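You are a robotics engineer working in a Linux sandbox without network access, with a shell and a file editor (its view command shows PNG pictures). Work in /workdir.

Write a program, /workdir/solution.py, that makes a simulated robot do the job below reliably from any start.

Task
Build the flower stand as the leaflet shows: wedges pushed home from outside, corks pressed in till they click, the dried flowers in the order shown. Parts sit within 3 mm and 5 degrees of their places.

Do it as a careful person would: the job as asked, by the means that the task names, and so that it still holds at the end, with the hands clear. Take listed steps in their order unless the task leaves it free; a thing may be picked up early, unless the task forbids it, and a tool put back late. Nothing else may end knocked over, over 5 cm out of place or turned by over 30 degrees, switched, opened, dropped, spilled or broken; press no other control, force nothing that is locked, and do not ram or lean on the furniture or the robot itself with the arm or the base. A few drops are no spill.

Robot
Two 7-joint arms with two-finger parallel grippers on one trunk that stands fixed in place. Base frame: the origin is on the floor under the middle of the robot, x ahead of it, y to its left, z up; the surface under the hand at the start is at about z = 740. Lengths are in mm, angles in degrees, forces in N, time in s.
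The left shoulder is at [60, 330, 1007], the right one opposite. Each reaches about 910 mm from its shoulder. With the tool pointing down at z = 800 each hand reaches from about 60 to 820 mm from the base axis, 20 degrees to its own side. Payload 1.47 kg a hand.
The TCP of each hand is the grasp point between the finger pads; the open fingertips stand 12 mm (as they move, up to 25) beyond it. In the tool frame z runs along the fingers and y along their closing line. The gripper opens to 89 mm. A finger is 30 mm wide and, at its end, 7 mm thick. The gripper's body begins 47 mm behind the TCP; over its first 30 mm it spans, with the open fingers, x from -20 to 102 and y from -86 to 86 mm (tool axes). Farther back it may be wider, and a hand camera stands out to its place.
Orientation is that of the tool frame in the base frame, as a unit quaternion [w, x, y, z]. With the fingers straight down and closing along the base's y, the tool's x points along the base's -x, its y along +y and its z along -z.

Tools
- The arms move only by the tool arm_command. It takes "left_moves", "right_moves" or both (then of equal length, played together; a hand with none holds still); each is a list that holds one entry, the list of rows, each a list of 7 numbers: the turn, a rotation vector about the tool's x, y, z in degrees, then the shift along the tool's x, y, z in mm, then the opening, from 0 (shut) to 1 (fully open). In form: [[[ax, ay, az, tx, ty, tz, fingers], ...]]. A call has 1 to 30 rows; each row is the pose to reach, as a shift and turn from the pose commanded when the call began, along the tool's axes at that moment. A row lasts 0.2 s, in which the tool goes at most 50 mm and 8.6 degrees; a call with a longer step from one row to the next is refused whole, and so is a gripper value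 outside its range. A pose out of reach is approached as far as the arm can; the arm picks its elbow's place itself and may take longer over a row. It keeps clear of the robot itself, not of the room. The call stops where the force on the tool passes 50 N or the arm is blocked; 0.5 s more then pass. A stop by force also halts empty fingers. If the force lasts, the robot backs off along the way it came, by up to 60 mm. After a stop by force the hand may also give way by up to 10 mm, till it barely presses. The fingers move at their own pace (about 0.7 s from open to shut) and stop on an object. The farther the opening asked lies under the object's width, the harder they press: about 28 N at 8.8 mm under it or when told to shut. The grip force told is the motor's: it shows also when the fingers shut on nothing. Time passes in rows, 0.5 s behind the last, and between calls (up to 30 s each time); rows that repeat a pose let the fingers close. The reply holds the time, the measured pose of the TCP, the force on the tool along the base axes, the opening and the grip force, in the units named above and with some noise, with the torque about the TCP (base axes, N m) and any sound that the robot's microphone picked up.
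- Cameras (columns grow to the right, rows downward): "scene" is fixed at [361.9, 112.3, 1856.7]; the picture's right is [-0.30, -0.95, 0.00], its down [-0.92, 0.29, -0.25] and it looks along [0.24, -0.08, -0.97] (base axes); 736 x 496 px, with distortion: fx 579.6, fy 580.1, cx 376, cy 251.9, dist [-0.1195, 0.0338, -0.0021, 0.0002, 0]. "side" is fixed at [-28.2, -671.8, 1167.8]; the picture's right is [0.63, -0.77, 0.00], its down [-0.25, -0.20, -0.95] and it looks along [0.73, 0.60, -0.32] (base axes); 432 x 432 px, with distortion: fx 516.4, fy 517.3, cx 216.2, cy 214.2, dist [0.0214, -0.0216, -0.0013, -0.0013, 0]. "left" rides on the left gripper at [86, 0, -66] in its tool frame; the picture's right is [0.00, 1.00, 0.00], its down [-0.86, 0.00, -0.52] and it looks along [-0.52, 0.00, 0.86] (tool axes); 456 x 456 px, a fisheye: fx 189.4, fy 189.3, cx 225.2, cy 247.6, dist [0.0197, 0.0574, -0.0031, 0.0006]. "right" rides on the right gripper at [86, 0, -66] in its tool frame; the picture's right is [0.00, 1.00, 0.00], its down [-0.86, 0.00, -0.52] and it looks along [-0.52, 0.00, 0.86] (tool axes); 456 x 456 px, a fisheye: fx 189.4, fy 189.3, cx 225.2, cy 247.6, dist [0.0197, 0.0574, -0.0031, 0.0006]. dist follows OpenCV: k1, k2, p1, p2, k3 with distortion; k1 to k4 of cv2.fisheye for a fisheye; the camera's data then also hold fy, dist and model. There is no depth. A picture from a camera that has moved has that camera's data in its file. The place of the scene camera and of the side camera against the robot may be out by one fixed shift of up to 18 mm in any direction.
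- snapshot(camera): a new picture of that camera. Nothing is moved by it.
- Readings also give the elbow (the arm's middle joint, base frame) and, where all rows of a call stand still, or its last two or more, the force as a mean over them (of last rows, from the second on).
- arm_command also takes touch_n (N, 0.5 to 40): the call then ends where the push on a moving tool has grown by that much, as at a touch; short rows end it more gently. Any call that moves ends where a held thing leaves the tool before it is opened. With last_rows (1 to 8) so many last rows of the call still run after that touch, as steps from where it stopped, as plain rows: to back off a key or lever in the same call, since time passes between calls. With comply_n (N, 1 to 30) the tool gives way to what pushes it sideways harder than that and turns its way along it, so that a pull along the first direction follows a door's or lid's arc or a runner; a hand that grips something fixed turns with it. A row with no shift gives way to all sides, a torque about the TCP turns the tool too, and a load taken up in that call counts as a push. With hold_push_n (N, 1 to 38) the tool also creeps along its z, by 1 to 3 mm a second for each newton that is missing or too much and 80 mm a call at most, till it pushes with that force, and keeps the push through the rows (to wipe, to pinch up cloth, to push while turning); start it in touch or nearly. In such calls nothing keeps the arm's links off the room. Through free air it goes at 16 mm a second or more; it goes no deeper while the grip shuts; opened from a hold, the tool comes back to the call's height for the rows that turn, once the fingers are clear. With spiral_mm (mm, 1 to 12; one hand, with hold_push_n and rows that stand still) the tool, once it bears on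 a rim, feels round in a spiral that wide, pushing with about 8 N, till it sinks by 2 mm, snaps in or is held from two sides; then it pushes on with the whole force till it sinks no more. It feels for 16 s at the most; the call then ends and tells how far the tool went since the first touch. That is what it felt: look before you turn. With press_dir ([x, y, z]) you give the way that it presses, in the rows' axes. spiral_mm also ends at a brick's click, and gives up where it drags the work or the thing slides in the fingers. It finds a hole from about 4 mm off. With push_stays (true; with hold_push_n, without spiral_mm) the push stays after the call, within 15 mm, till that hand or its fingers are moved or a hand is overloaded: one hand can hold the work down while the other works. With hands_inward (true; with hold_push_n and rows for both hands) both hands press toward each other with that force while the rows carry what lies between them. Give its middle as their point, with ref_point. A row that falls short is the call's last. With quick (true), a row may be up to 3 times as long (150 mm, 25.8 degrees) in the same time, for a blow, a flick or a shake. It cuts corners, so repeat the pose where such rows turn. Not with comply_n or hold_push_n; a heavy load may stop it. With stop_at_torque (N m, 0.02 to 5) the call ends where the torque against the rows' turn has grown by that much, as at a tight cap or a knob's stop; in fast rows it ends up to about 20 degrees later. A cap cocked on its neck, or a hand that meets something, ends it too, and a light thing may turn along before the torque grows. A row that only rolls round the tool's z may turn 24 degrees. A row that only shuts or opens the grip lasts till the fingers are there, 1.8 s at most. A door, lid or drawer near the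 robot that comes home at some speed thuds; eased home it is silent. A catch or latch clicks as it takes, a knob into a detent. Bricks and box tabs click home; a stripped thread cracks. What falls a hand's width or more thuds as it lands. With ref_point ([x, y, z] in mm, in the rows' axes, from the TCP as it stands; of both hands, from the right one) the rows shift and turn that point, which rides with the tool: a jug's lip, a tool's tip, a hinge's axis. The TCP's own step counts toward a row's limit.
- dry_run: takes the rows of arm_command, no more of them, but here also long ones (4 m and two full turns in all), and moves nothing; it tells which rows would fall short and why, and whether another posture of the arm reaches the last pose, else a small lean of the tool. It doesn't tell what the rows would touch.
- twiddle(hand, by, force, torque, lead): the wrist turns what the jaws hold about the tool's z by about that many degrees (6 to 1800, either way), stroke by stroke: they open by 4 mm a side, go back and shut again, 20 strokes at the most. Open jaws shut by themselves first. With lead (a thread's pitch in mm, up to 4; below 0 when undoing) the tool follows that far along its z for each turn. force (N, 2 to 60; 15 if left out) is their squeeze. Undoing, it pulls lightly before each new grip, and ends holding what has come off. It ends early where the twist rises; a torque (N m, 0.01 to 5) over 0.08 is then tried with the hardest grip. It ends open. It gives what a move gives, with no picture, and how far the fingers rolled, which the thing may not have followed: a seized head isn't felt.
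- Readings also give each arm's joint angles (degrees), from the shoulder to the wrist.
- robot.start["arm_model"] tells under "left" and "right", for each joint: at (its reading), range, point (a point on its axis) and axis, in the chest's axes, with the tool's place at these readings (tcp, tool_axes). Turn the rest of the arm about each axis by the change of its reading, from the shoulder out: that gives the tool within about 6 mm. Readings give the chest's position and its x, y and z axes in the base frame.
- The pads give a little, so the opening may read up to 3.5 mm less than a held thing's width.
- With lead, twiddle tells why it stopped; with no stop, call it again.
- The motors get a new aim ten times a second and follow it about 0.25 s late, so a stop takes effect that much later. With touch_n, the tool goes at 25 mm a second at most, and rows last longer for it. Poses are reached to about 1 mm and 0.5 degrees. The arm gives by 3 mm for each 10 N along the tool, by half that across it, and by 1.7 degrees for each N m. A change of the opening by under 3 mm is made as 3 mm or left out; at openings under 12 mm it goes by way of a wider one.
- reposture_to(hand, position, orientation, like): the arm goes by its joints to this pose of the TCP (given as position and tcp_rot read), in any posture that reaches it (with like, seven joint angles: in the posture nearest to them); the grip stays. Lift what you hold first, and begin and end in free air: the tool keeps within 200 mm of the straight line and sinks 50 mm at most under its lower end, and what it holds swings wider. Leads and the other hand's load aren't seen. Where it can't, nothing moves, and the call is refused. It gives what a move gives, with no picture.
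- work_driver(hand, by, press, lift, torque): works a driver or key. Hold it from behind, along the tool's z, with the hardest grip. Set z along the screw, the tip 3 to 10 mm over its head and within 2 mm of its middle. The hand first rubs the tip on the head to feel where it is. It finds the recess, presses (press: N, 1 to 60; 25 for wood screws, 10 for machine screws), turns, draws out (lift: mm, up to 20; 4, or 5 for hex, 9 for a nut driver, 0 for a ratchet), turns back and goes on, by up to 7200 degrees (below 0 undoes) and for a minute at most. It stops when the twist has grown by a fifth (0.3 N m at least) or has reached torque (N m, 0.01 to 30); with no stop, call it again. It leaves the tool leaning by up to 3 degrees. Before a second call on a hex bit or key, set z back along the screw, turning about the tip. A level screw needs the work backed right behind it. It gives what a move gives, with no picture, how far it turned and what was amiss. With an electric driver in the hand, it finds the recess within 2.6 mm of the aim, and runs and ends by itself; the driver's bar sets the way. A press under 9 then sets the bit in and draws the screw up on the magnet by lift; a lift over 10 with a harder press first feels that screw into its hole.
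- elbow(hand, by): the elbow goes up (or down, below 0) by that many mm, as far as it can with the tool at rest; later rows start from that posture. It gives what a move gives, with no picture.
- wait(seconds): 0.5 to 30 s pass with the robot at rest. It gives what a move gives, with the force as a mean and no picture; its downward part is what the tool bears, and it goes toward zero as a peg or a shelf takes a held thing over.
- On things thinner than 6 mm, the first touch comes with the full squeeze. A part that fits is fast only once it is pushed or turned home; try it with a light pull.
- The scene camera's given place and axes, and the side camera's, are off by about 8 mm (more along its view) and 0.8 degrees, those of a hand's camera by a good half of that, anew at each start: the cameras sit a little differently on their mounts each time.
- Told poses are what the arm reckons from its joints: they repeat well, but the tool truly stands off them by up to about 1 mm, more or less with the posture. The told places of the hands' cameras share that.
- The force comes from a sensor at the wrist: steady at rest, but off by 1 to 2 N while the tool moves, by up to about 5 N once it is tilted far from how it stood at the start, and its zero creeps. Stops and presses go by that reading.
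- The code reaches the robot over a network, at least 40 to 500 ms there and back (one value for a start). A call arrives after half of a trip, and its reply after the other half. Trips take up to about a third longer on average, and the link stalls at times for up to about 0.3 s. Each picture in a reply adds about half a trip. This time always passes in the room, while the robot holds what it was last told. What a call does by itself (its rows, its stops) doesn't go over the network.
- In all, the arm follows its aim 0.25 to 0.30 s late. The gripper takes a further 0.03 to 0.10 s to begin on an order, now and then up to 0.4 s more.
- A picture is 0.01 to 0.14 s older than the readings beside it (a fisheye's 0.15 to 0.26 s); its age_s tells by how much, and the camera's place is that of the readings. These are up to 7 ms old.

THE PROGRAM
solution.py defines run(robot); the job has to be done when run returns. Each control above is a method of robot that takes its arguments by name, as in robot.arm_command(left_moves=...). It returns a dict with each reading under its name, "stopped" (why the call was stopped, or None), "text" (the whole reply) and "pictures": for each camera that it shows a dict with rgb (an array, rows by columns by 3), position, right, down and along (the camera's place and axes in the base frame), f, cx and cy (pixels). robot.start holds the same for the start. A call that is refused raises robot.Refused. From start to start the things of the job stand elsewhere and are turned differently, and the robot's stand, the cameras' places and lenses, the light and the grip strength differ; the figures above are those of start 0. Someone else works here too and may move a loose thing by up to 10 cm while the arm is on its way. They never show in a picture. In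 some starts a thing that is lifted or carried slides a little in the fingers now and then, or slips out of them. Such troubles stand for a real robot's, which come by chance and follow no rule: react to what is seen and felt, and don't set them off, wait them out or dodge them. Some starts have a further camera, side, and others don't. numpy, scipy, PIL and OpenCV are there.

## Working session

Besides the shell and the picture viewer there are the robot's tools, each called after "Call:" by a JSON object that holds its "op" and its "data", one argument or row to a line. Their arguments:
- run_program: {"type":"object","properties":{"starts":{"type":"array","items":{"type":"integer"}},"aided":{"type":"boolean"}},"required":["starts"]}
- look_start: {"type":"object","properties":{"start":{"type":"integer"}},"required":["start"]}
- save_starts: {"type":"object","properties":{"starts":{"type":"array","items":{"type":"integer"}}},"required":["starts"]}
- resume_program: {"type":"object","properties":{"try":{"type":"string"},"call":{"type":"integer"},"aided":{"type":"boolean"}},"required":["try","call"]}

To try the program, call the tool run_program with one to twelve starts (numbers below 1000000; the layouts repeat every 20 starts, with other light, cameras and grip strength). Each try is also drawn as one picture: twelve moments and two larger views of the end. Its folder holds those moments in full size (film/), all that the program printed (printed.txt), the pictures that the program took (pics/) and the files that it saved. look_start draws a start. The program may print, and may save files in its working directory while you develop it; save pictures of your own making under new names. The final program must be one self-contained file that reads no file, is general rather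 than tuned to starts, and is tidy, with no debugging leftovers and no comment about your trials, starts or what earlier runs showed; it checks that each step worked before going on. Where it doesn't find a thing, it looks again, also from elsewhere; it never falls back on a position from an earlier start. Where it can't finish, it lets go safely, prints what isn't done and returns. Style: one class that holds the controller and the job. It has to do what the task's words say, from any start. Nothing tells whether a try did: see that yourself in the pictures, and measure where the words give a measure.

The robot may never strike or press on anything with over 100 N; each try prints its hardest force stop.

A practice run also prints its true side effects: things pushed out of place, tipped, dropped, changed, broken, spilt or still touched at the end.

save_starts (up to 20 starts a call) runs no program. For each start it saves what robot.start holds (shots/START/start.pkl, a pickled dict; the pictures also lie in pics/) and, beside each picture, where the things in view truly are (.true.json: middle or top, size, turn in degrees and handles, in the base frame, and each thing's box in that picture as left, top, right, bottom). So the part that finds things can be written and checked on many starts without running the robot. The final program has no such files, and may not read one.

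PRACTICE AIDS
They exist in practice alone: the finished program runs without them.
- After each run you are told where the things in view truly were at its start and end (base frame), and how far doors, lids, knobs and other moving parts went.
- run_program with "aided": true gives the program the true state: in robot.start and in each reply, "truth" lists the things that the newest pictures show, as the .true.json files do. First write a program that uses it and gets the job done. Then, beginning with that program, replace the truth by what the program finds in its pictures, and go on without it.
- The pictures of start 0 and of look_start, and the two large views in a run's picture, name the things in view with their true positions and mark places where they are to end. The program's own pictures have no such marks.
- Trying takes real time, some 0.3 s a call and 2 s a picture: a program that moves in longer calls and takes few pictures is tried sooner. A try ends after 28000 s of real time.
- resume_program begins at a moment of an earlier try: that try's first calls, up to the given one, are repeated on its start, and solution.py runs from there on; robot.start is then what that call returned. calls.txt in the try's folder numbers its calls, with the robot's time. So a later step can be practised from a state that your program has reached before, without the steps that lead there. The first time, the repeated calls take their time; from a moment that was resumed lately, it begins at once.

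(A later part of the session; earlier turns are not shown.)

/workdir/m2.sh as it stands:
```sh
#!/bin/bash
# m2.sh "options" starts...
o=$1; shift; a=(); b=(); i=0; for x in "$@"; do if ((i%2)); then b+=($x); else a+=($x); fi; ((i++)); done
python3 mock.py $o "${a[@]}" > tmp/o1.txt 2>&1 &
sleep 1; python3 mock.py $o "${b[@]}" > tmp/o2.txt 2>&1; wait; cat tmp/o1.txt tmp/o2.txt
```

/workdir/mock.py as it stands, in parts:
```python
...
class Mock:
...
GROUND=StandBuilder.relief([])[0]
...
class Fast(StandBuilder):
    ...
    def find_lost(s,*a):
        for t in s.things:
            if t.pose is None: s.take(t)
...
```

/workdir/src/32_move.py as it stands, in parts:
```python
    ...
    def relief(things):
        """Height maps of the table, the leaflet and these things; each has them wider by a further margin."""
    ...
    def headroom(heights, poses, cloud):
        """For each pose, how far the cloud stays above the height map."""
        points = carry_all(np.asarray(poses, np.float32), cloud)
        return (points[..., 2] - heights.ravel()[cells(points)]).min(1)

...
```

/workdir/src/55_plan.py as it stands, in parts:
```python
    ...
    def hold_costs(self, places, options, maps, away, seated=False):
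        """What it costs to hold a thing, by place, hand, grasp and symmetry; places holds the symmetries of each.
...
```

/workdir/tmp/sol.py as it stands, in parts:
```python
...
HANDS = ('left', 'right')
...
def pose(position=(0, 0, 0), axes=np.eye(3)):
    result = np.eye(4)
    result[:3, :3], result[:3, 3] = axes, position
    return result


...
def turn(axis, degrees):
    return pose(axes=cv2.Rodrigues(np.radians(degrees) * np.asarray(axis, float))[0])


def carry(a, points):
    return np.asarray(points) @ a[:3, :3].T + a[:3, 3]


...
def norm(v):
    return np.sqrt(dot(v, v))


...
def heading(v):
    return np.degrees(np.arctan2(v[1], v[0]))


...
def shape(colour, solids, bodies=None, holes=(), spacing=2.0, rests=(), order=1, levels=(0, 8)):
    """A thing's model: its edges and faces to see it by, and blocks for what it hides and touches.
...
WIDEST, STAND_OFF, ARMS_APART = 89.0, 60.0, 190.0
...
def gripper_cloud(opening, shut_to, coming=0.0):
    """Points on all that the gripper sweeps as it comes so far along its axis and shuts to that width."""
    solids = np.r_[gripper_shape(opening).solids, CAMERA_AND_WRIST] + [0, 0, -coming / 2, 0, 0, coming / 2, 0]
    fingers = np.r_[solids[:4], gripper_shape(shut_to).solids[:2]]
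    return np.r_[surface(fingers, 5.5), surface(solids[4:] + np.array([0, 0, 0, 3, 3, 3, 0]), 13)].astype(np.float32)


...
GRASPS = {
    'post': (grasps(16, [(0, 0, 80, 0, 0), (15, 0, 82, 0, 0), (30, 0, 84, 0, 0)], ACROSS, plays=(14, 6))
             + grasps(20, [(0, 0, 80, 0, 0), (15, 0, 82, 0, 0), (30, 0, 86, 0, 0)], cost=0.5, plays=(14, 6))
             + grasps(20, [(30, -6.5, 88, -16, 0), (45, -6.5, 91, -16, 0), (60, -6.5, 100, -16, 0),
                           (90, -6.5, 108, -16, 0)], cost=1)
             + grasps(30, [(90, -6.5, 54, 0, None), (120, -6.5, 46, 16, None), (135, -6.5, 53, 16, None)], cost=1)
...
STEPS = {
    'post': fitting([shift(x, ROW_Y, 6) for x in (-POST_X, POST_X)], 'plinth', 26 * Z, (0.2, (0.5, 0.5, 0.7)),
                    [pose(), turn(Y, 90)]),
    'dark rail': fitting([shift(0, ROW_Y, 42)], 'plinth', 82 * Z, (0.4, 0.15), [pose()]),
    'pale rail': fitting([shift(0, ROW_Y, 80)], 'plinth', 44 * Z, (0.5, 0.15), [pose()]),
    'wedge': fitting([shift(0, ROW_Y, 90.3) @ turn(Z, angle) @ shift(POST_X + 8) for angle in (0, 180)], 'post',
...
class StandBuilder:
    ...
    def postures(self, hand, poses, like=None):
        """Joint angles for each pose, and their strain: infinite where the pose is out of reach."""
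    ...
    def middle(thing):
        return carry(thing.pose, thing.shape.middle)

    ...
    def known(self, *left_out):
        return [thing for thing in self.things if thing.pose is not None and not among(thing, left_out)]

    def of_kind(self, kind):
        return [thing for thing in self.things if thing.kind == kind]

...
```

```bash
cd /workdir && time timeout 570 ./m2.sh "" 7 3
```

```text
Not done: tube, cork, lavender, billy button, globe amaranth, bunny tail, sign (no way was found to bring the tube to its seat).
== 7: sim 1122s cpu 87 real 118 calls 464 missing ['lavender', 'billy button', 'globe amaranth', 'bunny tail', 'tube', 'cork', 'cork', 'cork', 'cork', 'sign'] parks 3
    118 HIT arms 136 | 120 HIT arms 118 | 131 HIT arms 116 | 235 spiral post | 253 spiral post | 278 spiral post | 293 spiral post | 315 HIT gripper/post [461.  38. 863.] | 665 HIT load/pale rail [580. 104. 859.] | 665 dropped tube 22
    255.0 the post does not go in | 295.5 the post does not go in | 666.2 the tube is not in its seat | 784.6 no way was found to bring the tube to its seat | 797.0 no way was found to bring the tube to its seat | 815.5 no way was found to bring the tube to its seat | 833.0 no way was found to bring the tube to its seat | 849.5 no way was found to bring the tube to its seat | 864.1 no way was found to bring the tube to its seat | 879.3 no way was found to bring the tube to its seat | 898.0 no way was found to bring the tube to its seat | 909.7 no way was found to bring the tube to its seat | 926.6
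Not done: wedge, tube, cork, lavender, billy button, globe amaranth, bunny tail, sign (no way was found to bring the wedge to its seat).
== 3: sim 720s cpu 46 real 66 calls 304 missing ['lavender', 'billy button', 'globe amaranth', 'bunny tail', 'tube', 'tube', 'tube', 'tube', 'cork', 'cork', 'cork', 'cork', 'wedge', 'sign'] parks 0
    
    282.3 no way was found to bring the wedge to its seat | 304.8 no way was found to bring the wedge to its seat | 319.5 no way was found to bring the wedge to its seat | 333.5 no way was found to bring the wedge to its seat | 358.8 no way was found to bring the wedge to its seat | 377.5 no way was found to bring the wedge to its seat | 392.7 no way was found to bring the wedge to its seat | 422.8 no way was found to bring the wedge to its seat | 436.5 no way was found to bring the wedge to its seat | 450.5 no way was found to bring the wedge to its seat | 462.8 no way was found to bring the wedg
real	1m58.800s
user	2m58.576s
sys	0m0.994s
```

```bash
cd /workdir && sed -n 1,400p tmp/mock7/log.txt | grep -v "search\|laid out" | cut -c1-260 | sed -n 20,150p
```

```text
  36.2    #20 look right
  36.2   keep 1 survey
  36.2   survey plinth (678.7 121.5 750.7) y38 t0L ERR[0.1 -0.0 -0.0 y-0 t0] | pale rail (603.8 405.1 761.0) y177 t0L ERR[0.0 0.1 -0.1 y-0 t0] | dark rail (607.9 489.9 760.9) y-3 t0L ERR[0.1 0.1 -0.2 y-0 t0] | rail tray (603.8 405.1 752.4) y-3 t0L ERR[0.1 0.0 
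  51.4    #21 l repost [775.5 365.8 901.5] lean 25 J [-12  41   7  76  19  48 122] F [0, 0, 0] w 89.0  
  51.4    #22 look left
  54.0    #23 l rows6 [788.5 376.9 901.7] lean 25 J [-16  53  11  54  16  65 104] F [0, 0, 0] w 89.0  
  54.0    #24 look left
  59.8    #25 l rows22 [782.7 331.8 880.3] lean 8 J [-10  54  20  54 -19  67   2] F [0, 0, 0] w 89.0  
  64.9    #26 l rows21 [788.5 291.1 901.3] lean 25 J [ -2  55  25  53 -47  72 -94] F [0, 0, 0] w 89.0  
  64.9    #27 look left
  64.9   keep 2 inspect
  64.9 gone globe amaranth -0.2872964504868223
  64.9   inspect post (813.2 334.2 747.9) y154 t90L ERR[-0.0 0.0 -0.1 y0 t0] | globe amaranth LOST
  68.8    #28 r rows9 [ 676.2 -255.3  929.2] lean 25 J [ -5  19   9 107  20  36 129] F [0, 0, 0] w 89.0  
  68.8    #29 look right
  73.2    #30 r rows15 [ 682.1 -242.1  953.8] lean 18 J [-8 22 15 95  9 50 87] F [0, 0, 0] w 89.0  
  77.1    #31 r rows15 [ 683.1 -238.9  954.2] lean 9 J [-10  29  22  84  -5  63  37] F [0, 0, 0] w 89.0  
  81.0    #32 r rows15 [ 680.9 -243.   931.6] lean 0 J [-11  35  26  77 -16  71  -3] F [0, 0, 0] w 89.0  
  81.0    #33 look right
  84.9    #34 r repost [ 684.5 -209.6  929.4] lean 25 J [ 24  30  -7  86 -24  61 -91] F [0, 0, 0] w 89.0  
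  84.9    #35 look right
  84.9   keep 3 inspect
  84.9   inspect globe amaranth (698.8 -237.4 819.9) y4 t2 ERR[-0.8 -1.7 -59.5 y0 t0]
  84.9 PLAN post left seat 1 cost 1.5 grasp 0 [597. 315. 802.] 
  89.3    #36 l repost [596.6 315.3 913. ] lean 0 J [  2  16   0 106   0  58 -80] F [0, 0, 0] w 89.0  
  89.3    #37 look left
  89.3   keep 4 confirm
  89.3 confirm post edges 0.70 fill 0.95 moved 0.3
  89.3   confirm post (596.6 315.1 802.0) y-171 t0L ERR[0.1 -0.1 -0.0 y-0 t-0]
  93.5    #38 l rows14 touch_n=3 [596.3 315.2 852.9] lean 0 J [  2  20   0 110   0  49 -80] F [0, 0, 0] w 30.0  
  94.6    #39 l rows1 [596.3 315.2 852.7] lean 0 J [  2  20   0 110   0  49 -80] F [0, 0, 0] w 16.0  
  96.3    #40 l rows4 [596.4 315.2 897.8] lean 0 J [  2  17   0 108   0  56 -80] F [0, 0, 0] w 16.0  
  99.1    #41 l rows9 [749.2 199.9 876.7] lean 0 J [ 12  57  -3  46   2  77 -42] F [0, 0, 0] w 16.0  
  99.1    #42 look left
  99.1   keep 5 sight
  99.1 sight 0.59 0.81 moved 0.2 plin 0.84 post 0.69
  99.1   sight plinth (678.8 121.3 750.7) y38 t0L ERR[0.1 -0.2 -0.1 y0 t0] | post (749.5 199.5 826.3) y-142 t0L ERR[0.3 -0.4 0.3 y0 t0]
 101.8    #43 l rows7 touch_n=5 [749.1 199.9 850.6] lean 0 J [ 12  58  -3  49   2  73 -42] F [0, 0, 0] w 16.0 force changed: seat 
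 101.8 lowered post left 3.5
 103.9    #44 l rows6 [749.2 199.7 910.7] lean 0 J [ 12  59  -3  36   2  85 -42] F [0, 0, 0] w 30.0  
 103.9    #45 look left
 103.9   keep 6 sight
 103.9 sight 0.80 0.81 moved 0.2 plin 0.83 post 0.73
 103.9   sight plinth (678.8 121.5 750.8) y38 t0L ERR[0.1 -0.1 0.1 y0 t0] | post (749.4 199.7 799.9) y38 t0L ERR[0.1 -0.2 0.1 y0 t0]
 103.9 check post 0.73/0.89
 103.9 drag left [679. 121.] 38 [530. 140.] -52
 109.1    #46 l rows17 [749.4 199.9 910.7] lean 0 J [ 16  59 -14  37  12  85  45] F [0, 0, 0] w 32.0  
 109.1    #47 look left
 109.1   keep 7 sight
 109.1 sight 0.70 0.72 moved 0.4 plin 0.83 post 0.50
 109.1   sight plinth (678.9 121.8 750.7) y38 t0L ERR[0.2 0.3 -0.1 y-0 t0] | post (749.6 200.2 799.7) y38 t0L ERR[0.3 0.2 -0.1 y-0 t0]
 112.9    #48 l rows12 touch_n=3 [749.9 200.1 850.9] lean 0 J [ 17  58 -15  48  13  74  44] F [0, 0, 0] w 32.0  
 114.0    #49 l rows1 [749.7 200.1 850.9] lean 0 J [ 17  58 -15  48  13  74  44] F [0, 0, 0] w 20.0  
 114.0 MOCK HIT arms 136
 118.5    #50 l rows18 [607.5  68.9 850.8] lean 0 J [ 24  33   2  91  -1  56 -26] F [0, 0, 0] w 20.0  
 118.5 MOCK HIT arms 118
 120.6    #51 l rows6 [607.8  68.6 910.8] lean 0 J [ 24  29   2  87  -1  64 -26] F [0, 0, 0] w 32.0  
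 120.6    #52 look left
 120.6   keep 8 sight
 120.6 sight 0.71 0.72 moved 0.5 plin 0.83 post 0.51
 120.6   sight plinth (529.1 140.2 751.0) y-52 t0L ERR[-0.0 -0.1 0.0 y0 t0] | post (607.4 69.0 799.9) y-52 t0L ERR[0.1 -0.2 0.3 y0 t0]
 120.6 check post 0.51/0.97
 120.6 PLAN post left seat None cost 21.4 grasp 44 [813. 334. 748.] park [ 446. -310.  748.]
 120.6 MOCK HIT arms 116
 134.5    #53 r rows17 [ 544.6 -421.5 1042.7] lean 14 J [ 14   0 -19 106 -14  72 -55] F [0, 0, 0] w 89.0  
 138.8    #54 r rows17 [ 259.9 -479.8 1079.8] lean 0 J [-10 -48 -16 135 -12  91  13] F [0, 0, 0] w 89.0  
 142.1    #55 l rows12 [781.1 351.7 822.9] lean 30 J [-10  44   7  87  26  26 -55] F [0, 0, 0] w 40.0  
 142.1    #56 look left
 142.1   keep 9 confirm
 142.1 confirm post edges 0.79 fill 0.99 moved 0.1
 142.1   confirm post (813.3 334.2 748.0) y-19 t90L ERR[0.1 0.1 0.0 y0 t0]
 146.1    #57 l rows13 touch_n=3 [807.6 337.  771.1] lean 30 J [ -7  55   7  77  25  25 -54] F [0, 0, 0] w 40.0  
 147.2    #58 l rows1 [807.6 337.  770.9] lean 30 J [ -7  55   7  77  25  24 -54] F [0, 0, 0] w 30.0  
 148.9    #59 l rows4 [807.5 337.  815.6] lean 30 J [ -7  50   6  78  24  28 -52] F [0, 0, 0] w 30.0  
 150.8    #60 r rows4 [ 260.2 -480.  1080.2] lean 0 J [-10 -47 -16 135 -12  91  13] F [0, 0, 0] w 89.0  
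 155.3    #61 l rows18 [ 701.6 -100.1  969.5] lean 30 J [ 23  48  12  56  12  52 -43] F [0, 0, 0] w 30.0  
 159.8    #62 l rows18 [ 438.6 -357.5  795.8] lean 30 J [ 47  65  19  57   6  38 -51] F [0, 0, 0] w 30.0  
 161.9    #63 l rows6 touch_n=3 [ 438.3 -357.3  770.7] lean 30 J [ 47  68  19  56   6  36 -52] F [0, 0, 0] w 30.0 force changed: load/table 
 164.0    #64 l rows6 [ 442.7 -327.4  822.6] lean 30 J [ 43  56  21  69   8  36 -52] F [0, 0, 0] w 40.0  
 169.5    #65 l rows22 [ 591.3  116.3 1059. ] lean 13 J [ 19   9   1  94   6  65 -30] F [0, 0, 0] w 40.0  
 174.6    #66 l rows21 [ 260.   479.9 1080. ] lean 0 J [-13 -47 -14 135 -11  91  12] F [0, 0, 0] w 40.0  
 178.9    #67 r rows17 [ 412.8 -406.5  901.3] lean 25 J [-14 -17 -10 149  29  50  76] F [0, 0, 0] w 89.0  
 178.9    #68 look right
 182.6    #69 r rows12 [ 411.9 -379.9  901.1] lean 12 J [ -6 -17  -8 147  12  51  32] F [0, 0, 0] w 89.0  
 185.8    #70 r rows11 [ 417.5 -363.6  907.5] lean 0 J [  1 -17  -6 145  -2  52  -4] F [0, 0, 0] w 89.0  
 185.8    #71 look right
 189.5    #72 r rows12 [ 407.2 -354.5  903.6] lean 15 J [ 10 -25  -8 155 -22  44 -58] F [0, 0, 0] w 89.0  
 192.6    #73 r rows11 [ 399.3 -332.3  901.3] lean 25 J [  18  -32  -11  162  -41   39 -103] F [0, 0, 0] w 89.0  
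 192.6    #74 look right
 192.6   keep 10 inspect
 192.6   inspect post (437.0 -363.6 747.9) y123 t90L ERR[-0.0 -0.0 -0.1 y0 t0]
 192.6 PLAN post right seat 0 cost 5.3 grasp 32 [ 437. -364.  748.] 
 198.0    #75 r repost [ 425.9 -437.4  823.1] lean 30 J [-36   6   6 137  34  54  44] F [0, 0, 0] w 89.0  
 198.0    #76 look right
 198.0   keep 11 confirm
 198.0 confirm post edges 0.67 fill 0.98 moved 0.3
 198.0   confirm post (437.1 -363.3 747.9) y64 t90L ERR[-0.0 0.2 -0.1 y0 t-0]
 202.2    #77 r rows14 touch_n=3 [ 430.5 -407.7  771.1] lean 30 J [-34  13   9 140  40  44  41] F [0, 0, 0] w 30.0  
 203.3    #78 r rows1 [ 430.5 -407.8  771.1] lean 30 J [-34  13   9 140  40  44  41] F [0, 0, 0] w 20.0  
 205.0    #79 r rows4 [ 430.8 -407.8  816.1] lean 30 J [-34   6   8 140  37  51  45] F [0, 0, 0] w 20.0  
 209.4    #80 r rows17 [ 554.1 -244.4  920.4] lean 38 J [-24  15  20 113  36  65   2] F [0, 0, 0] w 20.0  
 213.5    #81 r rows16 [573.7  34.3 940.2] lean 50 J [ -9  42  40  84  28  65 -56] F [0, 0, 0] w 20.0  
 217.6    #82 r rows16 [493.9 215.  871.2] lean 60 J [   9   67   50   66   17   62 -101] F [0, 0, 0] w 20.0  
 217.6    #83 look right
 217.6   keep 12 sight
 217.6 sight 0.60 0.59 moved 0.4 plin 0.65 post 0.00 post 0.51
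 217.6   sight plinth (528.7 140.3 751.0) y-52 t0L ERR[-0.4 0.1 0.0 y-0 t-0] | post (480.2 232.6 827.8) y-52 t1L ERR[0.5 -0.6 1.3 y-0 t0]
 219.5    #84 r rows7 touch_n=5 [493.2 215.6 860.9] lean 61 J [   9   68   50   66   17   62 -102] F [0, 0, 0] w 20.0 force changed: load/plinth 
 220.6    #85 r rows5 touch_n=7 [493.2 215.6 860.9] lean 61 J [   9   69   50   66   17   61 -102] F [0, 0, 0] w 20.0 force changed: load/plinth 
 220.6 lowered post left 20.7
 221.7    #86 r rows1 [493.3 215.6 869.1] lean 61 J [   8   67   50   66   17   62 -102] F [0, 0, 0] w 20.0  
 221.7    #87 look right
 221.7   keep 13 sight
 221.7 sight 0.57 0.58 moved 0.6 plin 0.60 post 0.00 post 0.48
 221.7   sight plinth (529.2 140.0 751.0) y-52 t0L ERR[0.0 -0.3 -0.0 y-0 t-0] | post (480.0 232.8 826.0) y-52 t1L ERR[1.2 -1.4 1.3 y-0 t0]
 223.7    #88 r rows7 touch_n=5 [493.7 215.4 860.5] lean 62 J [   8   69   51   66   18   62 -103] F [0, 0, 0] w 20.0 force changed: load/plinth 
 224.8    #89 r rows5 touch_n=7 [493.7 215.4 860.5] lean 62 J [   8   69   50   66   18   62 -103] F [0, 0, 0] w 20.0 force changed: load/plinth 
 224.8 MOCK spiral post
 235.2    #90 r rows4 hold_push_n=7 spiral_mm=3 [495.4 212.8 844.1] lean 62 J [   8   69   50   66   18   62 -103] F [0, 0, 0] w 20.0  
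 236.3    #91 r rows1 [495.3 213.  847.5] lean 62 J [   8   70   50   66   17   62 -104] F [0, 0, 0] w 20.0  
 236.3 lowered post left 7.8
 237.6    #92 r rows2 [495.4 213.1 868.6] lean 62 J [   8   68   51   66   18   62 -102] F [0, 0, 0] w 20.0  
 237.6    #93 look right
 237.6   keep 14 sight
 237.6 sight 0.57 0.58 moved 0.1 plin 0.61 post 0.00 post 0.49
 237.6   sight plinth (529.3 140.0 751.0) y-52 t0L ERR[0.1 -0.3 0.0 y-0 t-0] | post (481.4 231.3 826.1) y-52 t1L ERR[0.9 -1.1 1.6 y-0 t-1]
 239.1    #94 r rows1 [493.7 215.2 868.9] lean 61 J [   8   68   51   66   18   62 -102] F [0, 0, 0] w 20.0  
 239.1    #95 look right
 239.1   keep 15 sight
 239.1 sight 0.58 0.58 moved 0.7 plin 0.60 post 0.00 post 0.49
 239.1   sight plinth (529.2 140.7 751.0) y-52 t0L ERR[0.0 0.4 -0.0 y0 t-0] | post (480.3 232.6 826.3) y-52 t1L ERR[1.2 -1.5 1.6 y-0 t-1]
```

```bash
cd /workdir && cat > tmp/why.py <<'EOF'
"""why.py layout kind : why grasps fail (things earlier in the build order removed)"""
import sys; sys.path.insert(0,'/workdir')
from mock import *
def blockers(b,t,tool,cloud):
    out=[]
    for o in [None]+b.known(t):
        if o is not None and norm(b.middle(o)-b.middle(t))>330: continue
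        h=b.headroom(GROUND if o is None else o.map,[tool],cloud)[0]
        if o is None: g=h
        if h<=0.8 and (o is None or h<g-.01): out.append('%s %.1f'%('ground' if o is None else o.kind,h))
    return out
def why(n,kinds,thr=5):
    m=Mock(n,True,False); b=Fast(m); m.b=b; b.find_lost()
    order=list(STEPS)
    for o in b.things: o.map=b.relief([o])[0]
    for kind in order:
        if kind in kinds:
          for t in b.of_kind(kind):
            G=GRASPS[kind]; spin=heading(t.pose[2]) if len(t.shape.symmetries)>2 else 0
            P=t.pose@turn(Z,spin)@t.shape.symmetries; maps=b.relief(b.known(t))
            c=b.hold_costs(P[None],G,maps,60*Z)[0]; ok=np.array([g.short is not None for g in G])
            d=c[:,ok].min()
            if d<thr: continue
            print(f"L{n} {t.kind}{b.middle(t).round().astype(int)} y{heading(t.pose[:,2] if t.pose[2,2]<.9 and t.kind!='wedge' else t.pose[:,0]):.0f} t{np.degrees(np.arccos(min(1,t.pose[2,2]))):.0f} low {carry(t.pose,t.shape.corners)[:,2].min():.1f}: direct {d:.0f} any {c.min():.0f}")
            if c.min()<np.inf and 'all' not in sys.argv: continue
            rows={}
            for k,g in enumerate(G):
                for s,p in enumerate(P):
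                    T=p@g.pose; lean=np.degrees(np.arccos(np.clip(-T[2,2],-1,1))); roll=np.degrees(abs(T[2,1]))
                    if lean>=93 or roll>=25 or (len(P)>2 and roll>8 and t.pose[2,2]<.9) or (len(P)>2 and t.pose[2,2]>.9 and s%3): continue
                    bl=blockers(b,t,T,gripper_cloud(g.opening,g.width,STAND_OFF))
                    r=[b.postures(h,[T])[1][0] for h in HANDS]
                    if min(r)==np.inf: continue
                    print('   g%d s%d w%d/%d lean %.0f to %.0f cam %.0f roll %.0f'%(k,s,g.width,g.opening,lean,heading(T[:,2]),heading(-T[:,0]),roll),bl,'reach',np.round(r,1),c[:,k,s].round(1))
        for t in b.of_kind(kind): t.pose=None
if __name__=='__main__':
    kinds=[k for k in STEPS if any(a in k for a in sys.argv[1:] if not a.isdigit())]
    for n in [int(a) for a in sys.argv[1:] if a.isdigit()]: why(n,kinds)
EOF
python3 tmp/why.py 0 1 3 5 7 9 12 14 15 16 17 18 post rail 2>&1 | cut -c1-150
```

```text
L7 post[813 334 748] y-28 t90 low 740.0: direct inf any 2
L12 post[527   0 748] y-89 t90 low 740.0: direct inf any 1
L14 post[691 190 748] y-107 t90 low 740.0: direct inf any inf
   g12 s0 w20/34 lean 90 to 73 cam 44 roll 0 ['ground -57.0', 'plinth -78.9'] reach [inf 1.2] [inf inf]
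   g12 s1 w20/34 lean 90 to 73 cam -136 roll 0 ['ground -106.0', 'plinth -127.9'] reach [inf 0.9] [inf inf]
   g13 s0 w20/26 lean 90 to 73 cam 44 roll 0 ['ground -57.0', 'plinth -78.9'] reach [inf 1.2] [inf inf]
   g13 s1 w20/26 lean 90 to 73 cam -136 roll 0 ['ground -106.0', 'plinth -127.9'] reach [inf 0.9] [inf inf]
   g14 s0 w20/34 lean 90 to 73 cam -136 roll 0 ['ground -106.0', 'plinth -127.9'] reach [inf 0.9] [inf inf]
   g14 s1 w20/34 lean 90 to 73 cam 44 roll 0 ['ground -57.0', 'plinth -78.9'] reach [inf 1.2] [inf inf]
   g15 s0 w20/26 lean 90 to 73 cam -136 roll 0 ['ground -106.0', 'plinth -127.9'] reach [inf 0.9] [inf inf]
   g15 s1 w20/26 lean 90 to 73 cam 44 roll 0 ['ground -57.0', 'plinth -78.9'] reach [inf 1.2] [inf inf]
   g16 s1 w20/34 lean 75 to 73 cam 73 roll 0 ['ground -85.0', 'plinth -106.9'] reach [0.7 0.7] [inf inf]
   g17 s1 w20/26 lean 75 to 73 cam 73 roll 0 ['ground -85.0', 'plinth -106.9'] reach [0.7 0.7] [inf inf]
   g18 s1 w20/34 lean 75 to 73 cam -107 roll 0 ['ground -27.9', 'plinth -49.7'] reach [0.8 0.7] [inf inf]
   g19 s1 w20/26 lean 75 to 73 cam -107 roll 0 ['ground -27.9', 'plinth -49.7'] reach [0.8 0.7] [inf inf]
   g20 s1 w20/34 lean 60 to 73 cam 73 roll 0 ['ground -57.7', 'plinth -79.6'] reach [0.1 0.4] [inf inf]
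   g21 s1 w20/26 lean 60 to 73 cam 73 roll 0 ['ground -57.7', 'plinth -79.6'] reach [0.1 0.4] [inf inf]
   g22 s1 w20/34 lean 60 to 73 cam -107 roll 0 ['ground -5.8', 'plinth -27.7'] reach [0.1 0.4] [inf inf]
   g23 s1 w20/26 lean 60 to 73 cam -107 roll 0 ['ground -5.8', 'plinth -27.7'] reach [0.1 0.4] [inf inf]
   g24 s1 w20/30 lean 60 to 73 cam 73 roll 0 ['ground -50.4', 'plinth -72.2'] reach [0.1 0.4] [inf inf]
   g25 s1 w20/26 lean 60 to 73 cam 73 roll 0 ['ground -50.4', 'plinth -72.2'] reach [0.1 0.4] [inf inf]
   g26 s1 w20/30 lean 60 to 73 cam -107 roll 0 ['plinth -20.4'] reach [0.2 0.4] [inf inf]
   g27 s1 w20/26 lean 60 to 73 cam -107 roll 0 ['plinth -20.4'] reach [0.2 0.4] [inf inf]
   g28 s1 w20/30 lean 45 to 73 cam 73 roll 0 ['ground -21.1', 'plinth -43.0'] reach [0.1 0.2] [inf inf]
   g29 s1 w20/26 lean 45 to 73 cam 73 roll 0 ['ground -21.1', 'plinth -43.0'] reach [0.1 0.2] [inf inf]
   g30 s1 w20/30 lean 45 to 73 cam -107 roll 0 ['plinth -20.4'] reach [0.1 0.1] [inf inf]
   g31 s1 w20/26 lean 45 to 73 cam -107 roll 0 ['plinth -20.4'] reach [0.1 0.1] [inf inf]
   g32 s1 w20/30 lean 30 to 73 cam 73 roll 0 ['plinth -20.4'] reach [0.1 0.1] [inf inf]
   g33 s1 w20/26 lean 30 to 73 cam 73 roll 0 ['plinth -20.4'] reach [0.1 0.1] [inf inf]
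   g34 s1 w20/30 lean 30 to 73 cam -107 roll 0 ['plinth -20.4'] reach [0.1 0. ] [inf inf]
   g35 s1 w20/26 lean 30 to 73 cam -107 roll 0 ['plinth -20.4'] reach [0.1 0. ] [inf inf]
   g36 s1 w20/30 lean 0 to 44 cam 73 roll 0 ['plinth -20.4'] reach [ 0. inf] [inf inf]
   g37 s1 w20/26 lean 0 to 44 cam 73 roll 0 ['plinth -20.4'] reach [ 0. inf] [inf inf]
   g38 s1 w20/30 lean 0 to 44 cam -107 roll 0 ['plinth -20.4'] reach [ 0. inf] [inf inf]
   g39 s1 w20/26 lean 0 to 44 cam -107 roll 0 ['plinth -20.4'] reach [ 0. inf] [inf inf]
   g40 s1 w30/40 lean 0 to 44 cam 73 roll 0 ['plinth -20.4'] reach [ 0. inf] [inf inf]
   g41 s1 w30/36 lean 0 to 44 cam 73 roll 0 ['plinth -20.4'] reach [ 0. inf] [inf inf]
   g42 s1 w30/40 lean 0 to 44 cam -107 roll 0 ['plinth -20.4'] reach [ 0. inf] [inf inf]
   g43 s1 w30/36 lean 0 to 44 cam -107 roll 0 ['plinth -20.4'] reach [ 0. inf] [inf inf]
   g44 s1 w30/40 lean 30 to -107 cam 73 roll 0 ['plinth -19.7'] reach [0.1 inf] [inf inf]
   g45 s1 w30/36 lean 30 to -107 cam 73 roll 0 ['plinth -17.3'] reach [0.1 inf] [inf inf]
   g46 s1 w30/40 lean 30 to -107 cam -107 roll 0 ['plinth -19.7'] reach [ 0. inf] [inf inf]
   g47 s1 w30/36 lean 30 to -107 cam -107 roll 0 ['plinth -17.3'] reach [ 0. inf] [inf inf]
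   g48 s1 w30/40 lean 45 to -107 cam 73 roll 0 ['plinth -19.8'] reach [0.1 inf] [inf inf]
   g49 s1 w30/36 lean 45 to -107 cam 73 roll 0 ['plinth -20.1'] reach [0.1 inf] [inf inf]
   g50 s1 w30/40 lean 45 to -107 cam -107 roll 0 ['ground -21.3'] reach [0.1 inf] [inf inf]
   g51 s1 w30/36 lean 45 to -107 cam -107 roll 0 ['ground -21.3'] reach [0.1 inf] [inf inf]
L17 post[858 255 748] y0 t90 low 740.0: direct inf any inf
   g44 s1 w30/40 lean 30 to 0 cam -180 roll 0 ['ground -12.6'] reach [ 0. inf] [inf inf]
   g45 s1 w30/36 lean 30 to 0 cam -180 roll 0 ['ground -12.6'] reach [ 0. inf] [inf inf]
   g46 s1 w30/40 lean 30 to 0 cam 0 roll 0 ['rail tray -15.6', 'post -16.3'] reach [0.3 inf] [inf inf]
   g47 s1 w30/36 lean 30 to 0 cam 0 roll 0 ['rail tray -15.6', 'post -16.3'] reach [0.3 inf] [inf inf]
   g48 s1 w30/40 lean 45 to 0 cam -180 roll 0 ['post -5.5'] reach [0.9 inf] [inf inf]
   g49 s1 w30/36 lean 45 to 0 cam -180 roll 0 ['post -5.5'] reach [0.9 inf] [inf inf]
   g50 s1 w30/40 lean 45 to 0 cam 0 roll 0 ['ground -21.4', 'rail tray -37.3', 'post -74.3'] reach [0.9 inf] [inf inf]
   g51 s1 w30/36 lean 45 to 0 cam 0 roll 0 ['ground -21.4', 'rail tray -37.3', 'post -74.3'] reach [0.9 inf] [inf inf]
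L18 post[811 228 757] y3 t99 low 739.4: direct inf any inf
```

```bash
cd /workdir && python3 tmp/why.py 0 1 3 5 7 9 12 14 15 16 17 18 tube cork 2>&1 | cut -c1-150 | head -90
```

```text
L0 tube[ 779 -112  752] y37 t90 low 740.0: direct inf any inf
   g22 s0 w25/33 lean 30 to 37 cam -143 roll 0 ['billy button -82.4'] reach [inf  0.] [inf inf]
   g23 s0 w25/33 lean 30 to 37 cam 37 roll 0 ['parts tray -36.8', 'billy button -129.9'] reach [inf 0.1] [inf inf]
   g24 s0 w25/33 lean 45 to 37 cam -143 roll 0 ['parts tray -6.1', 'billy button -109.2', 'bunny tail -46.9'] reach [inf  1.] [inf inf]
   g25 s0 w25/33 lean 45 to 37 cam 37 roll 0 ['ground -20.7', 'parts tray -67.6', 'billy button -164.7', 'bunny tail -65.9'] reach [inf 1.1] [inf inf]
L3 cork[ 600 -405  759] y-29 t0 low 748.0: direct 54 any 54
L12 tube[ 751 -553  752] y-70 t90 low 740.0: direct inf any inf
   g22 s0 w25/33 lean 30 to -70 cam 110 roll 0 ['globe amaranth -72.6'] reach [inf 0.1] [inf inf]
   g23 s0 w25/33 lean 30 to -70 cam -70 roll 0 ['parts tray -36.7', 'lavender -94.4', 'globe amaranth -135.7'] reach [inf 0.1] [inf inf]
   g24 s0 w25/33 lean 45 to -70 cam 110 roll 0 ['parts tray -5.9', 'lavender -77.0', 'globe amaranth -110.0'] reach [inf 0.2] [inf inf]
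   g25 s0 w25/33 lean 45 to -70 cam -70 roll 0 ['ground -20.7', 'parts tray -67.4', 'lavender -146.3', 'globe amaranth -171.4'] reach [inf 0.2] [inf i
L12 tube[ 742 -363  786] y97 t0 low 740.0: direct 10 any 10
L12 cork[ 565 -399  759] y-53 t0 low 748.0: direct inf any inf
   g0 s0 w28/38 lean 0 to -69 cam -69 roll 0 ['parts tray -0.2'] reach [inf  0.] [inf inf]
   g0 s3 w28/38 lean 0 to -69 cam -24 roll 0 ['parts tray -0.2'] reach [inf 0.3] [inf inf]
   g0 s6 w28/38 lean 0 to -69 cam 21 roll 0 ['parts tray -0.2'] reach [inf  0.] [inf inf]
   g0 s9 w28/38 lean 0 to -69 cam 66 roll 0 ['parts tray -0.2'] reach [inf  0.] [inf inf]
   g0 s12 w28/38 lean 0 to -69 cam 111 roll 0 ['parts tray -0.2'] reach [inf  0.] [inf inf]
   g0 s15 w28/38 lean 0 to -69 cam 156 roll 0 ['parts tray -0.2'] reach [inf  0.] [inf inf]
   g0 s18 w28/38 lean 0 to -69 cam -159 roll 0 ['parts tray -0.2'] reach [inf  0.] [inf inf]
   g0 s21 w28/38 lean 0 to -69 cam -114 roll 0 ['parts tray -0.2'] reach [inf  0.] [inf inf]
   g1 s0 w28/34 lean 0 to -69 cam -69 roll 0 ['parts tray -0.2'] reach [inf  0.] [inf inf]
   g1 s3 w28/34 lean 0 to -69 cam -24 roll 0 ['parts tray -0.2'] reach [inf 0.3] [inf inf]
   g1 s6 w28/34 lean 0 to -69 cam 21 roll 0 ['parts tray -0.2'] reach [inf  0.] [inf inf]
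   g1 s9 w28/34 lean 0 to -69 cam 66 roll 0 ['parts tray -0.2'] reach [inf  0.] [inf inf]
   g1 s12 w28/34 lean 0 to -69 cam 111 roll 0 ['parts tray -0.2'] reach [inf  0.] [inf inf]
   g1 s15 w28/34 lean 0 to -69 cam 156 roll 0 ['parts tray -0.2'] reach [inf  0.] [inf inf]
   g1 s18 w28/34 lean 0 to -69 cam -159 roll 0 ['parts tray -0.2'] reach [inf  0.] [inf inf]
   g1 s21 w28/34 lean 0 to -69 cam -114 roll 0 ['parts tray -0.2'] reach [inf  0.] [inf inf]
   g2 s0 w28/38 lean 0 to -69 cam 111 roll 0 ['parts tray -0.2'] reach [inf  0.] [inf inf]
   g2 s3 w28/38 lean 0 to -69 cam 156 roll 0 ['parts tray -0.2'] reach [inf  0.] [inf inf]
   g2 s6 w28/38 lean 0 to -69 cam -159 roll 0 ['parts tray -0.2'] reach [inf  0.] [inf inf]
   g2 s9 w28/38 lean 0 to -69 cam -114 roll 0 ['parts tray -0.2'] reach [inf  0.] [inf inf]
   g2 s12 w28/38 lean 0 to -69 cam -69 roll 0 ['parts tray -0.2'] reach [inf  0.] [inf inf]
   g2 s15 w28/38 lean 0 to -69 cam -24 roll 0 ['parts tray -0.2'] reach [inf 0.3] [inf inf]
   g2 s18 w28/38 lean 0 to -69 cam 21 roll 0 ['parts tray -0.2'] reach [inf  0.] [inf inf]
   g2 s21 w28/38 lean 0 to -69 cam 66 roll 0 ['parts tray -0.2'] reach [inf  0.] [inf inf]
   g3 s0 w28/34 lean 0 to -69 cam 111 roll 0 ['parts tray -0.2'] reach [inf  0.] [inf inf]
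   g3 s3 w28/34 lean 0 to -69 cam 156 roll 0 ['parts tray -0.2'] reach [inf  0.] [inf inf]
   g3 s6 w28/34 lean 0 to -69 cam -159 roll 0 ['parts tray -0.2'] reach [inf  0.] [inf inf]
   g3 s9 w28/34 lean 0 to -69 cam -114 roll 0 ['parts tray -0.2'] reach [inf  0.] [inf inf]
   g3 s12 w28/34 lean 0 to -69 cam -69 roll 0 ['parts tray -0.2'] reach [inf  0.] [inf inf]
   g3 s15 w28/34 lean 0 to -69 cam -24 roll 0 ['parts tray -0.2'] reach [inf 0.3] [inf inf]
   g3 s18 w28/34 lean 0 to -69 cam 21 roll 0 ['parts tray -0.2'] reach [inf  0.] [inf inf]
   g3 s21 w28/34 lean 0 to -69 cam 66 roll 0 ['parts tray -0.2'] reach [inf  0.] [inf inf]
   g4 s0 w28/38 lean 15 to 111 cam -69 roll 0 ['parts tray -0.2'] reach [inf  0.] [inf inf]
   g4 s3 w28/38 lean 15 to 156 cam -24 roll 0 ['parts tray -0.2'] reach [inf 0.5] [inf inf]
   g4 s6 w28/38 lean 15 to -159 cam 21 roll 0 ['parts tray -0.2'] reach [inf 0.2] [inf inf]
   g4 s9 w28/38 lean 15 to -114 cam 66 roll 0 ['parts tray -0.2'] reach [inf  0.] [inf inf]
   g4 s12 w28/38 lean 15 to -69 cam 111 roll 0 ['parts tray -0.2'] reach [inf  0.] [inf inf]
   g4 s15 w28/38 lean 15 to -24 cam 156 roll 0 ['parts tray -0.2'] reach [inf  0.] [inf inf]
   g4 s18 w28/38 lean 15 to 21 cam -159 roll 0 ['parts tray -0.2'] reach [inf  0.] [inf inf]
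   g4 s21 w28/38 lean 15 to 66 cam -114 roll 0 ['parts tray -0.2'] reach [inf  0.] [inf inf]
   g5 s0 w28/34 lean 15 to 111 cam -69 roll 0 ['parts tray -0.2'] reach [inf  0.] [inf inf]
   g5 s3 w28/34 lean 15 to 156 cam -24 roll 0 ['parts tray -0.2'] reach [inf 0.5] [inf inf]
   g5 s6 w28/34 lean 15 to -159 cam 21 roll 0 ['parts tray -0.2'] reach [inf 0.2] [inf inf]
   g5 s9 w28/34 lean 15 to -114 cam 66 roll 0 ['parts tray -0.2'] reach [inf  0.] [inf inf]
   g5 s12 w28/34 lean 15 to -69 cam 111 roll 0 ['parts tray -0.2'] reach [inf  0.] [inf inf]
   g5 s15 w28/34 lean 15 to -24 cam 156 roll 0 ['parts tray -0.2'] reach [inf  0.] [inf inf]
   g5 s18 w28/34 lean 15 to 21 cam -159 roll 0 ['parts tray -0.2'] reach [inf  0.] [inf inf]
   g5 s21 w28/34 lean 15 to 66 cam -114 roll 0 ['parts tray -0.2'] reach [inf  0.] [inf inf]
   g6 s0 w28/38 lean 15 to 111 cam 111 roll 0 ['parts tray -0.2'] reach [inf  0.] [inf inf]
   g6 s3 w28/38 lean 15 to 156 cam 156 roll 0 ['parts tray -0.2', 'globe amaranth -12.9'] reach [inf  0.] [inf inf]
   g6 s6 w28/38 lean 15 to -159 cam -159 roll 0 ['parts tray -0.2', 'bunny tail -9.2'] reach [inf  0.] [inf inf]
   g6 s9 w28/38 lean 15 to -114 cam -114 roll 0 ['parts tray -0.2'] reach [inf  0.] [inf inf]
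   g6 s12 w28/38 lean 15 to -69 cam -69 roll 0 ['parts tray -0.2'] reach [inf 0.1] [inf inf]
   g6 s15 w28/38 lean 15 to -24 cam -24 roll 0 ['parts tray -0.2'] reach [inf 0.1] [inf inf]
   g6 s18 w28/38 lean 15 to 21 cam 21 roll 0 ['parts tray -0.2'] reach [inf 0.1] [inf inf]
   g6 s21 w28/38 lean 15 to 66 cam 66 roll 0 ['parts tray -0.2'] reach [inf  0.] [inf inf]
   g7 s0 w28/34 lean 15 to 111 cam 111 roll 0 ['parts tray -0.2'] reach [inf  0.] [inf inf]
   g7 s3 w28/34 lean 15 to 156 cam 156 roll 0 ['parts tray -0.2', 'globe amaranth -12.9'] reach [inf  0.] [inf inf]
   g7 s6 w28/34 lean 15 to -159 cam -159 roll 0 ['parts tray -0.2', 'bunny tail -9.2'] reach [inf  0.] [inf inf]
   g7 s9 w28/34 lean 15 to -114 cam -114 roll 0 ['parts tray -0.2'] reach [inf  0.] [inf inf]
   g7 s12 w28/34 lean 15 to -69 cam -69 roll 0 ['parts tray -0.2'] reach [inf 0.1] [inf inf]
   g7 s15 w28/34 lean 15 to -24 cam -24 roll 0 ['parts tray -0.2'] reach [inf 0.1] [inf inf]
   g7 s18 w28/34 lean 15 to 21 cam 21 roll 0 ['parts tray -0.2'] reach [inf 0.1] [inf inf]
   g7 s21 w28/34 lean 15 to 66 cam 66 roll 0 ['parts tray -0.2'] reach [inf  0.] [inf inf]
   g8 s0 w28/36 lean 30 to 111 cam -69 roll 0 ['parts tray -0.2'] reach [inf 0.1] [inf inf]
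   g8 s3 w28/36 lean 30 to 156 cam -24 roll 0 ['parts tray -0.2'] reach [inf 0.5] [inf inf]
   g8 s6 w28/36 lean 30 to -159 cam 21 roll 0 ['parts tray -0.2'] reach [inf 0.2] [inf inf]
   g8 s9 w28/36 lean 30 to -114 cam 66 roll 0 ['parts tray -0.2'] reach [inf 0.1] [inf inf]
   g8 s12 w28/36 lean 30 to -69 cam 111 roll 0 ['parts tray -0.2'] reach [inf 0.2] [inf inf]
   g8 s15 w28/36 lean 30 to -24 cam 156 roll 0 ['parts tray -0.2'] reach [inf 2.1] [inf inf]
   g8 s18 w28/36 lean 30 to 21 cam -159 roll 0 ['parts tray -0.2'] reach [inf 0.4] [inf inf]
   g8 s21 w28/36 lean 30 to 66 cam -114 roll 0 ['parts tray -0.2'] reach [inf 0.1] [inf inf]
   g9 s0 w28/36 lean 30 to 111 cam 111 roll 0 ['parts tray -0.2'] reach [inf  0.] [inf inf]
   g9 s3 w28/36 lean 30 to 156 cam 156 roll 0 ['parts tray -8.2', 'globe amaranth -90.2'] reach [inf  0.] [inf inf]
   g9 s6 w28/36 lean 30 to -159 cam -159 roll 0 ['parts tray -8.2', 'bunny tail -92.5'] reach [inf  0.] [inf inf]
   g9 s9 w28/36 lean 30 to -114 cam -114 roll 0 ['parts tray -11.2'] reach [inf  0.] [inf inf]
   g9 s12 w28/36 lean 30 to -69 cam -69 roll 0 ['parts tray -0.2'] reach [inf 0.2] [inf inf]
```

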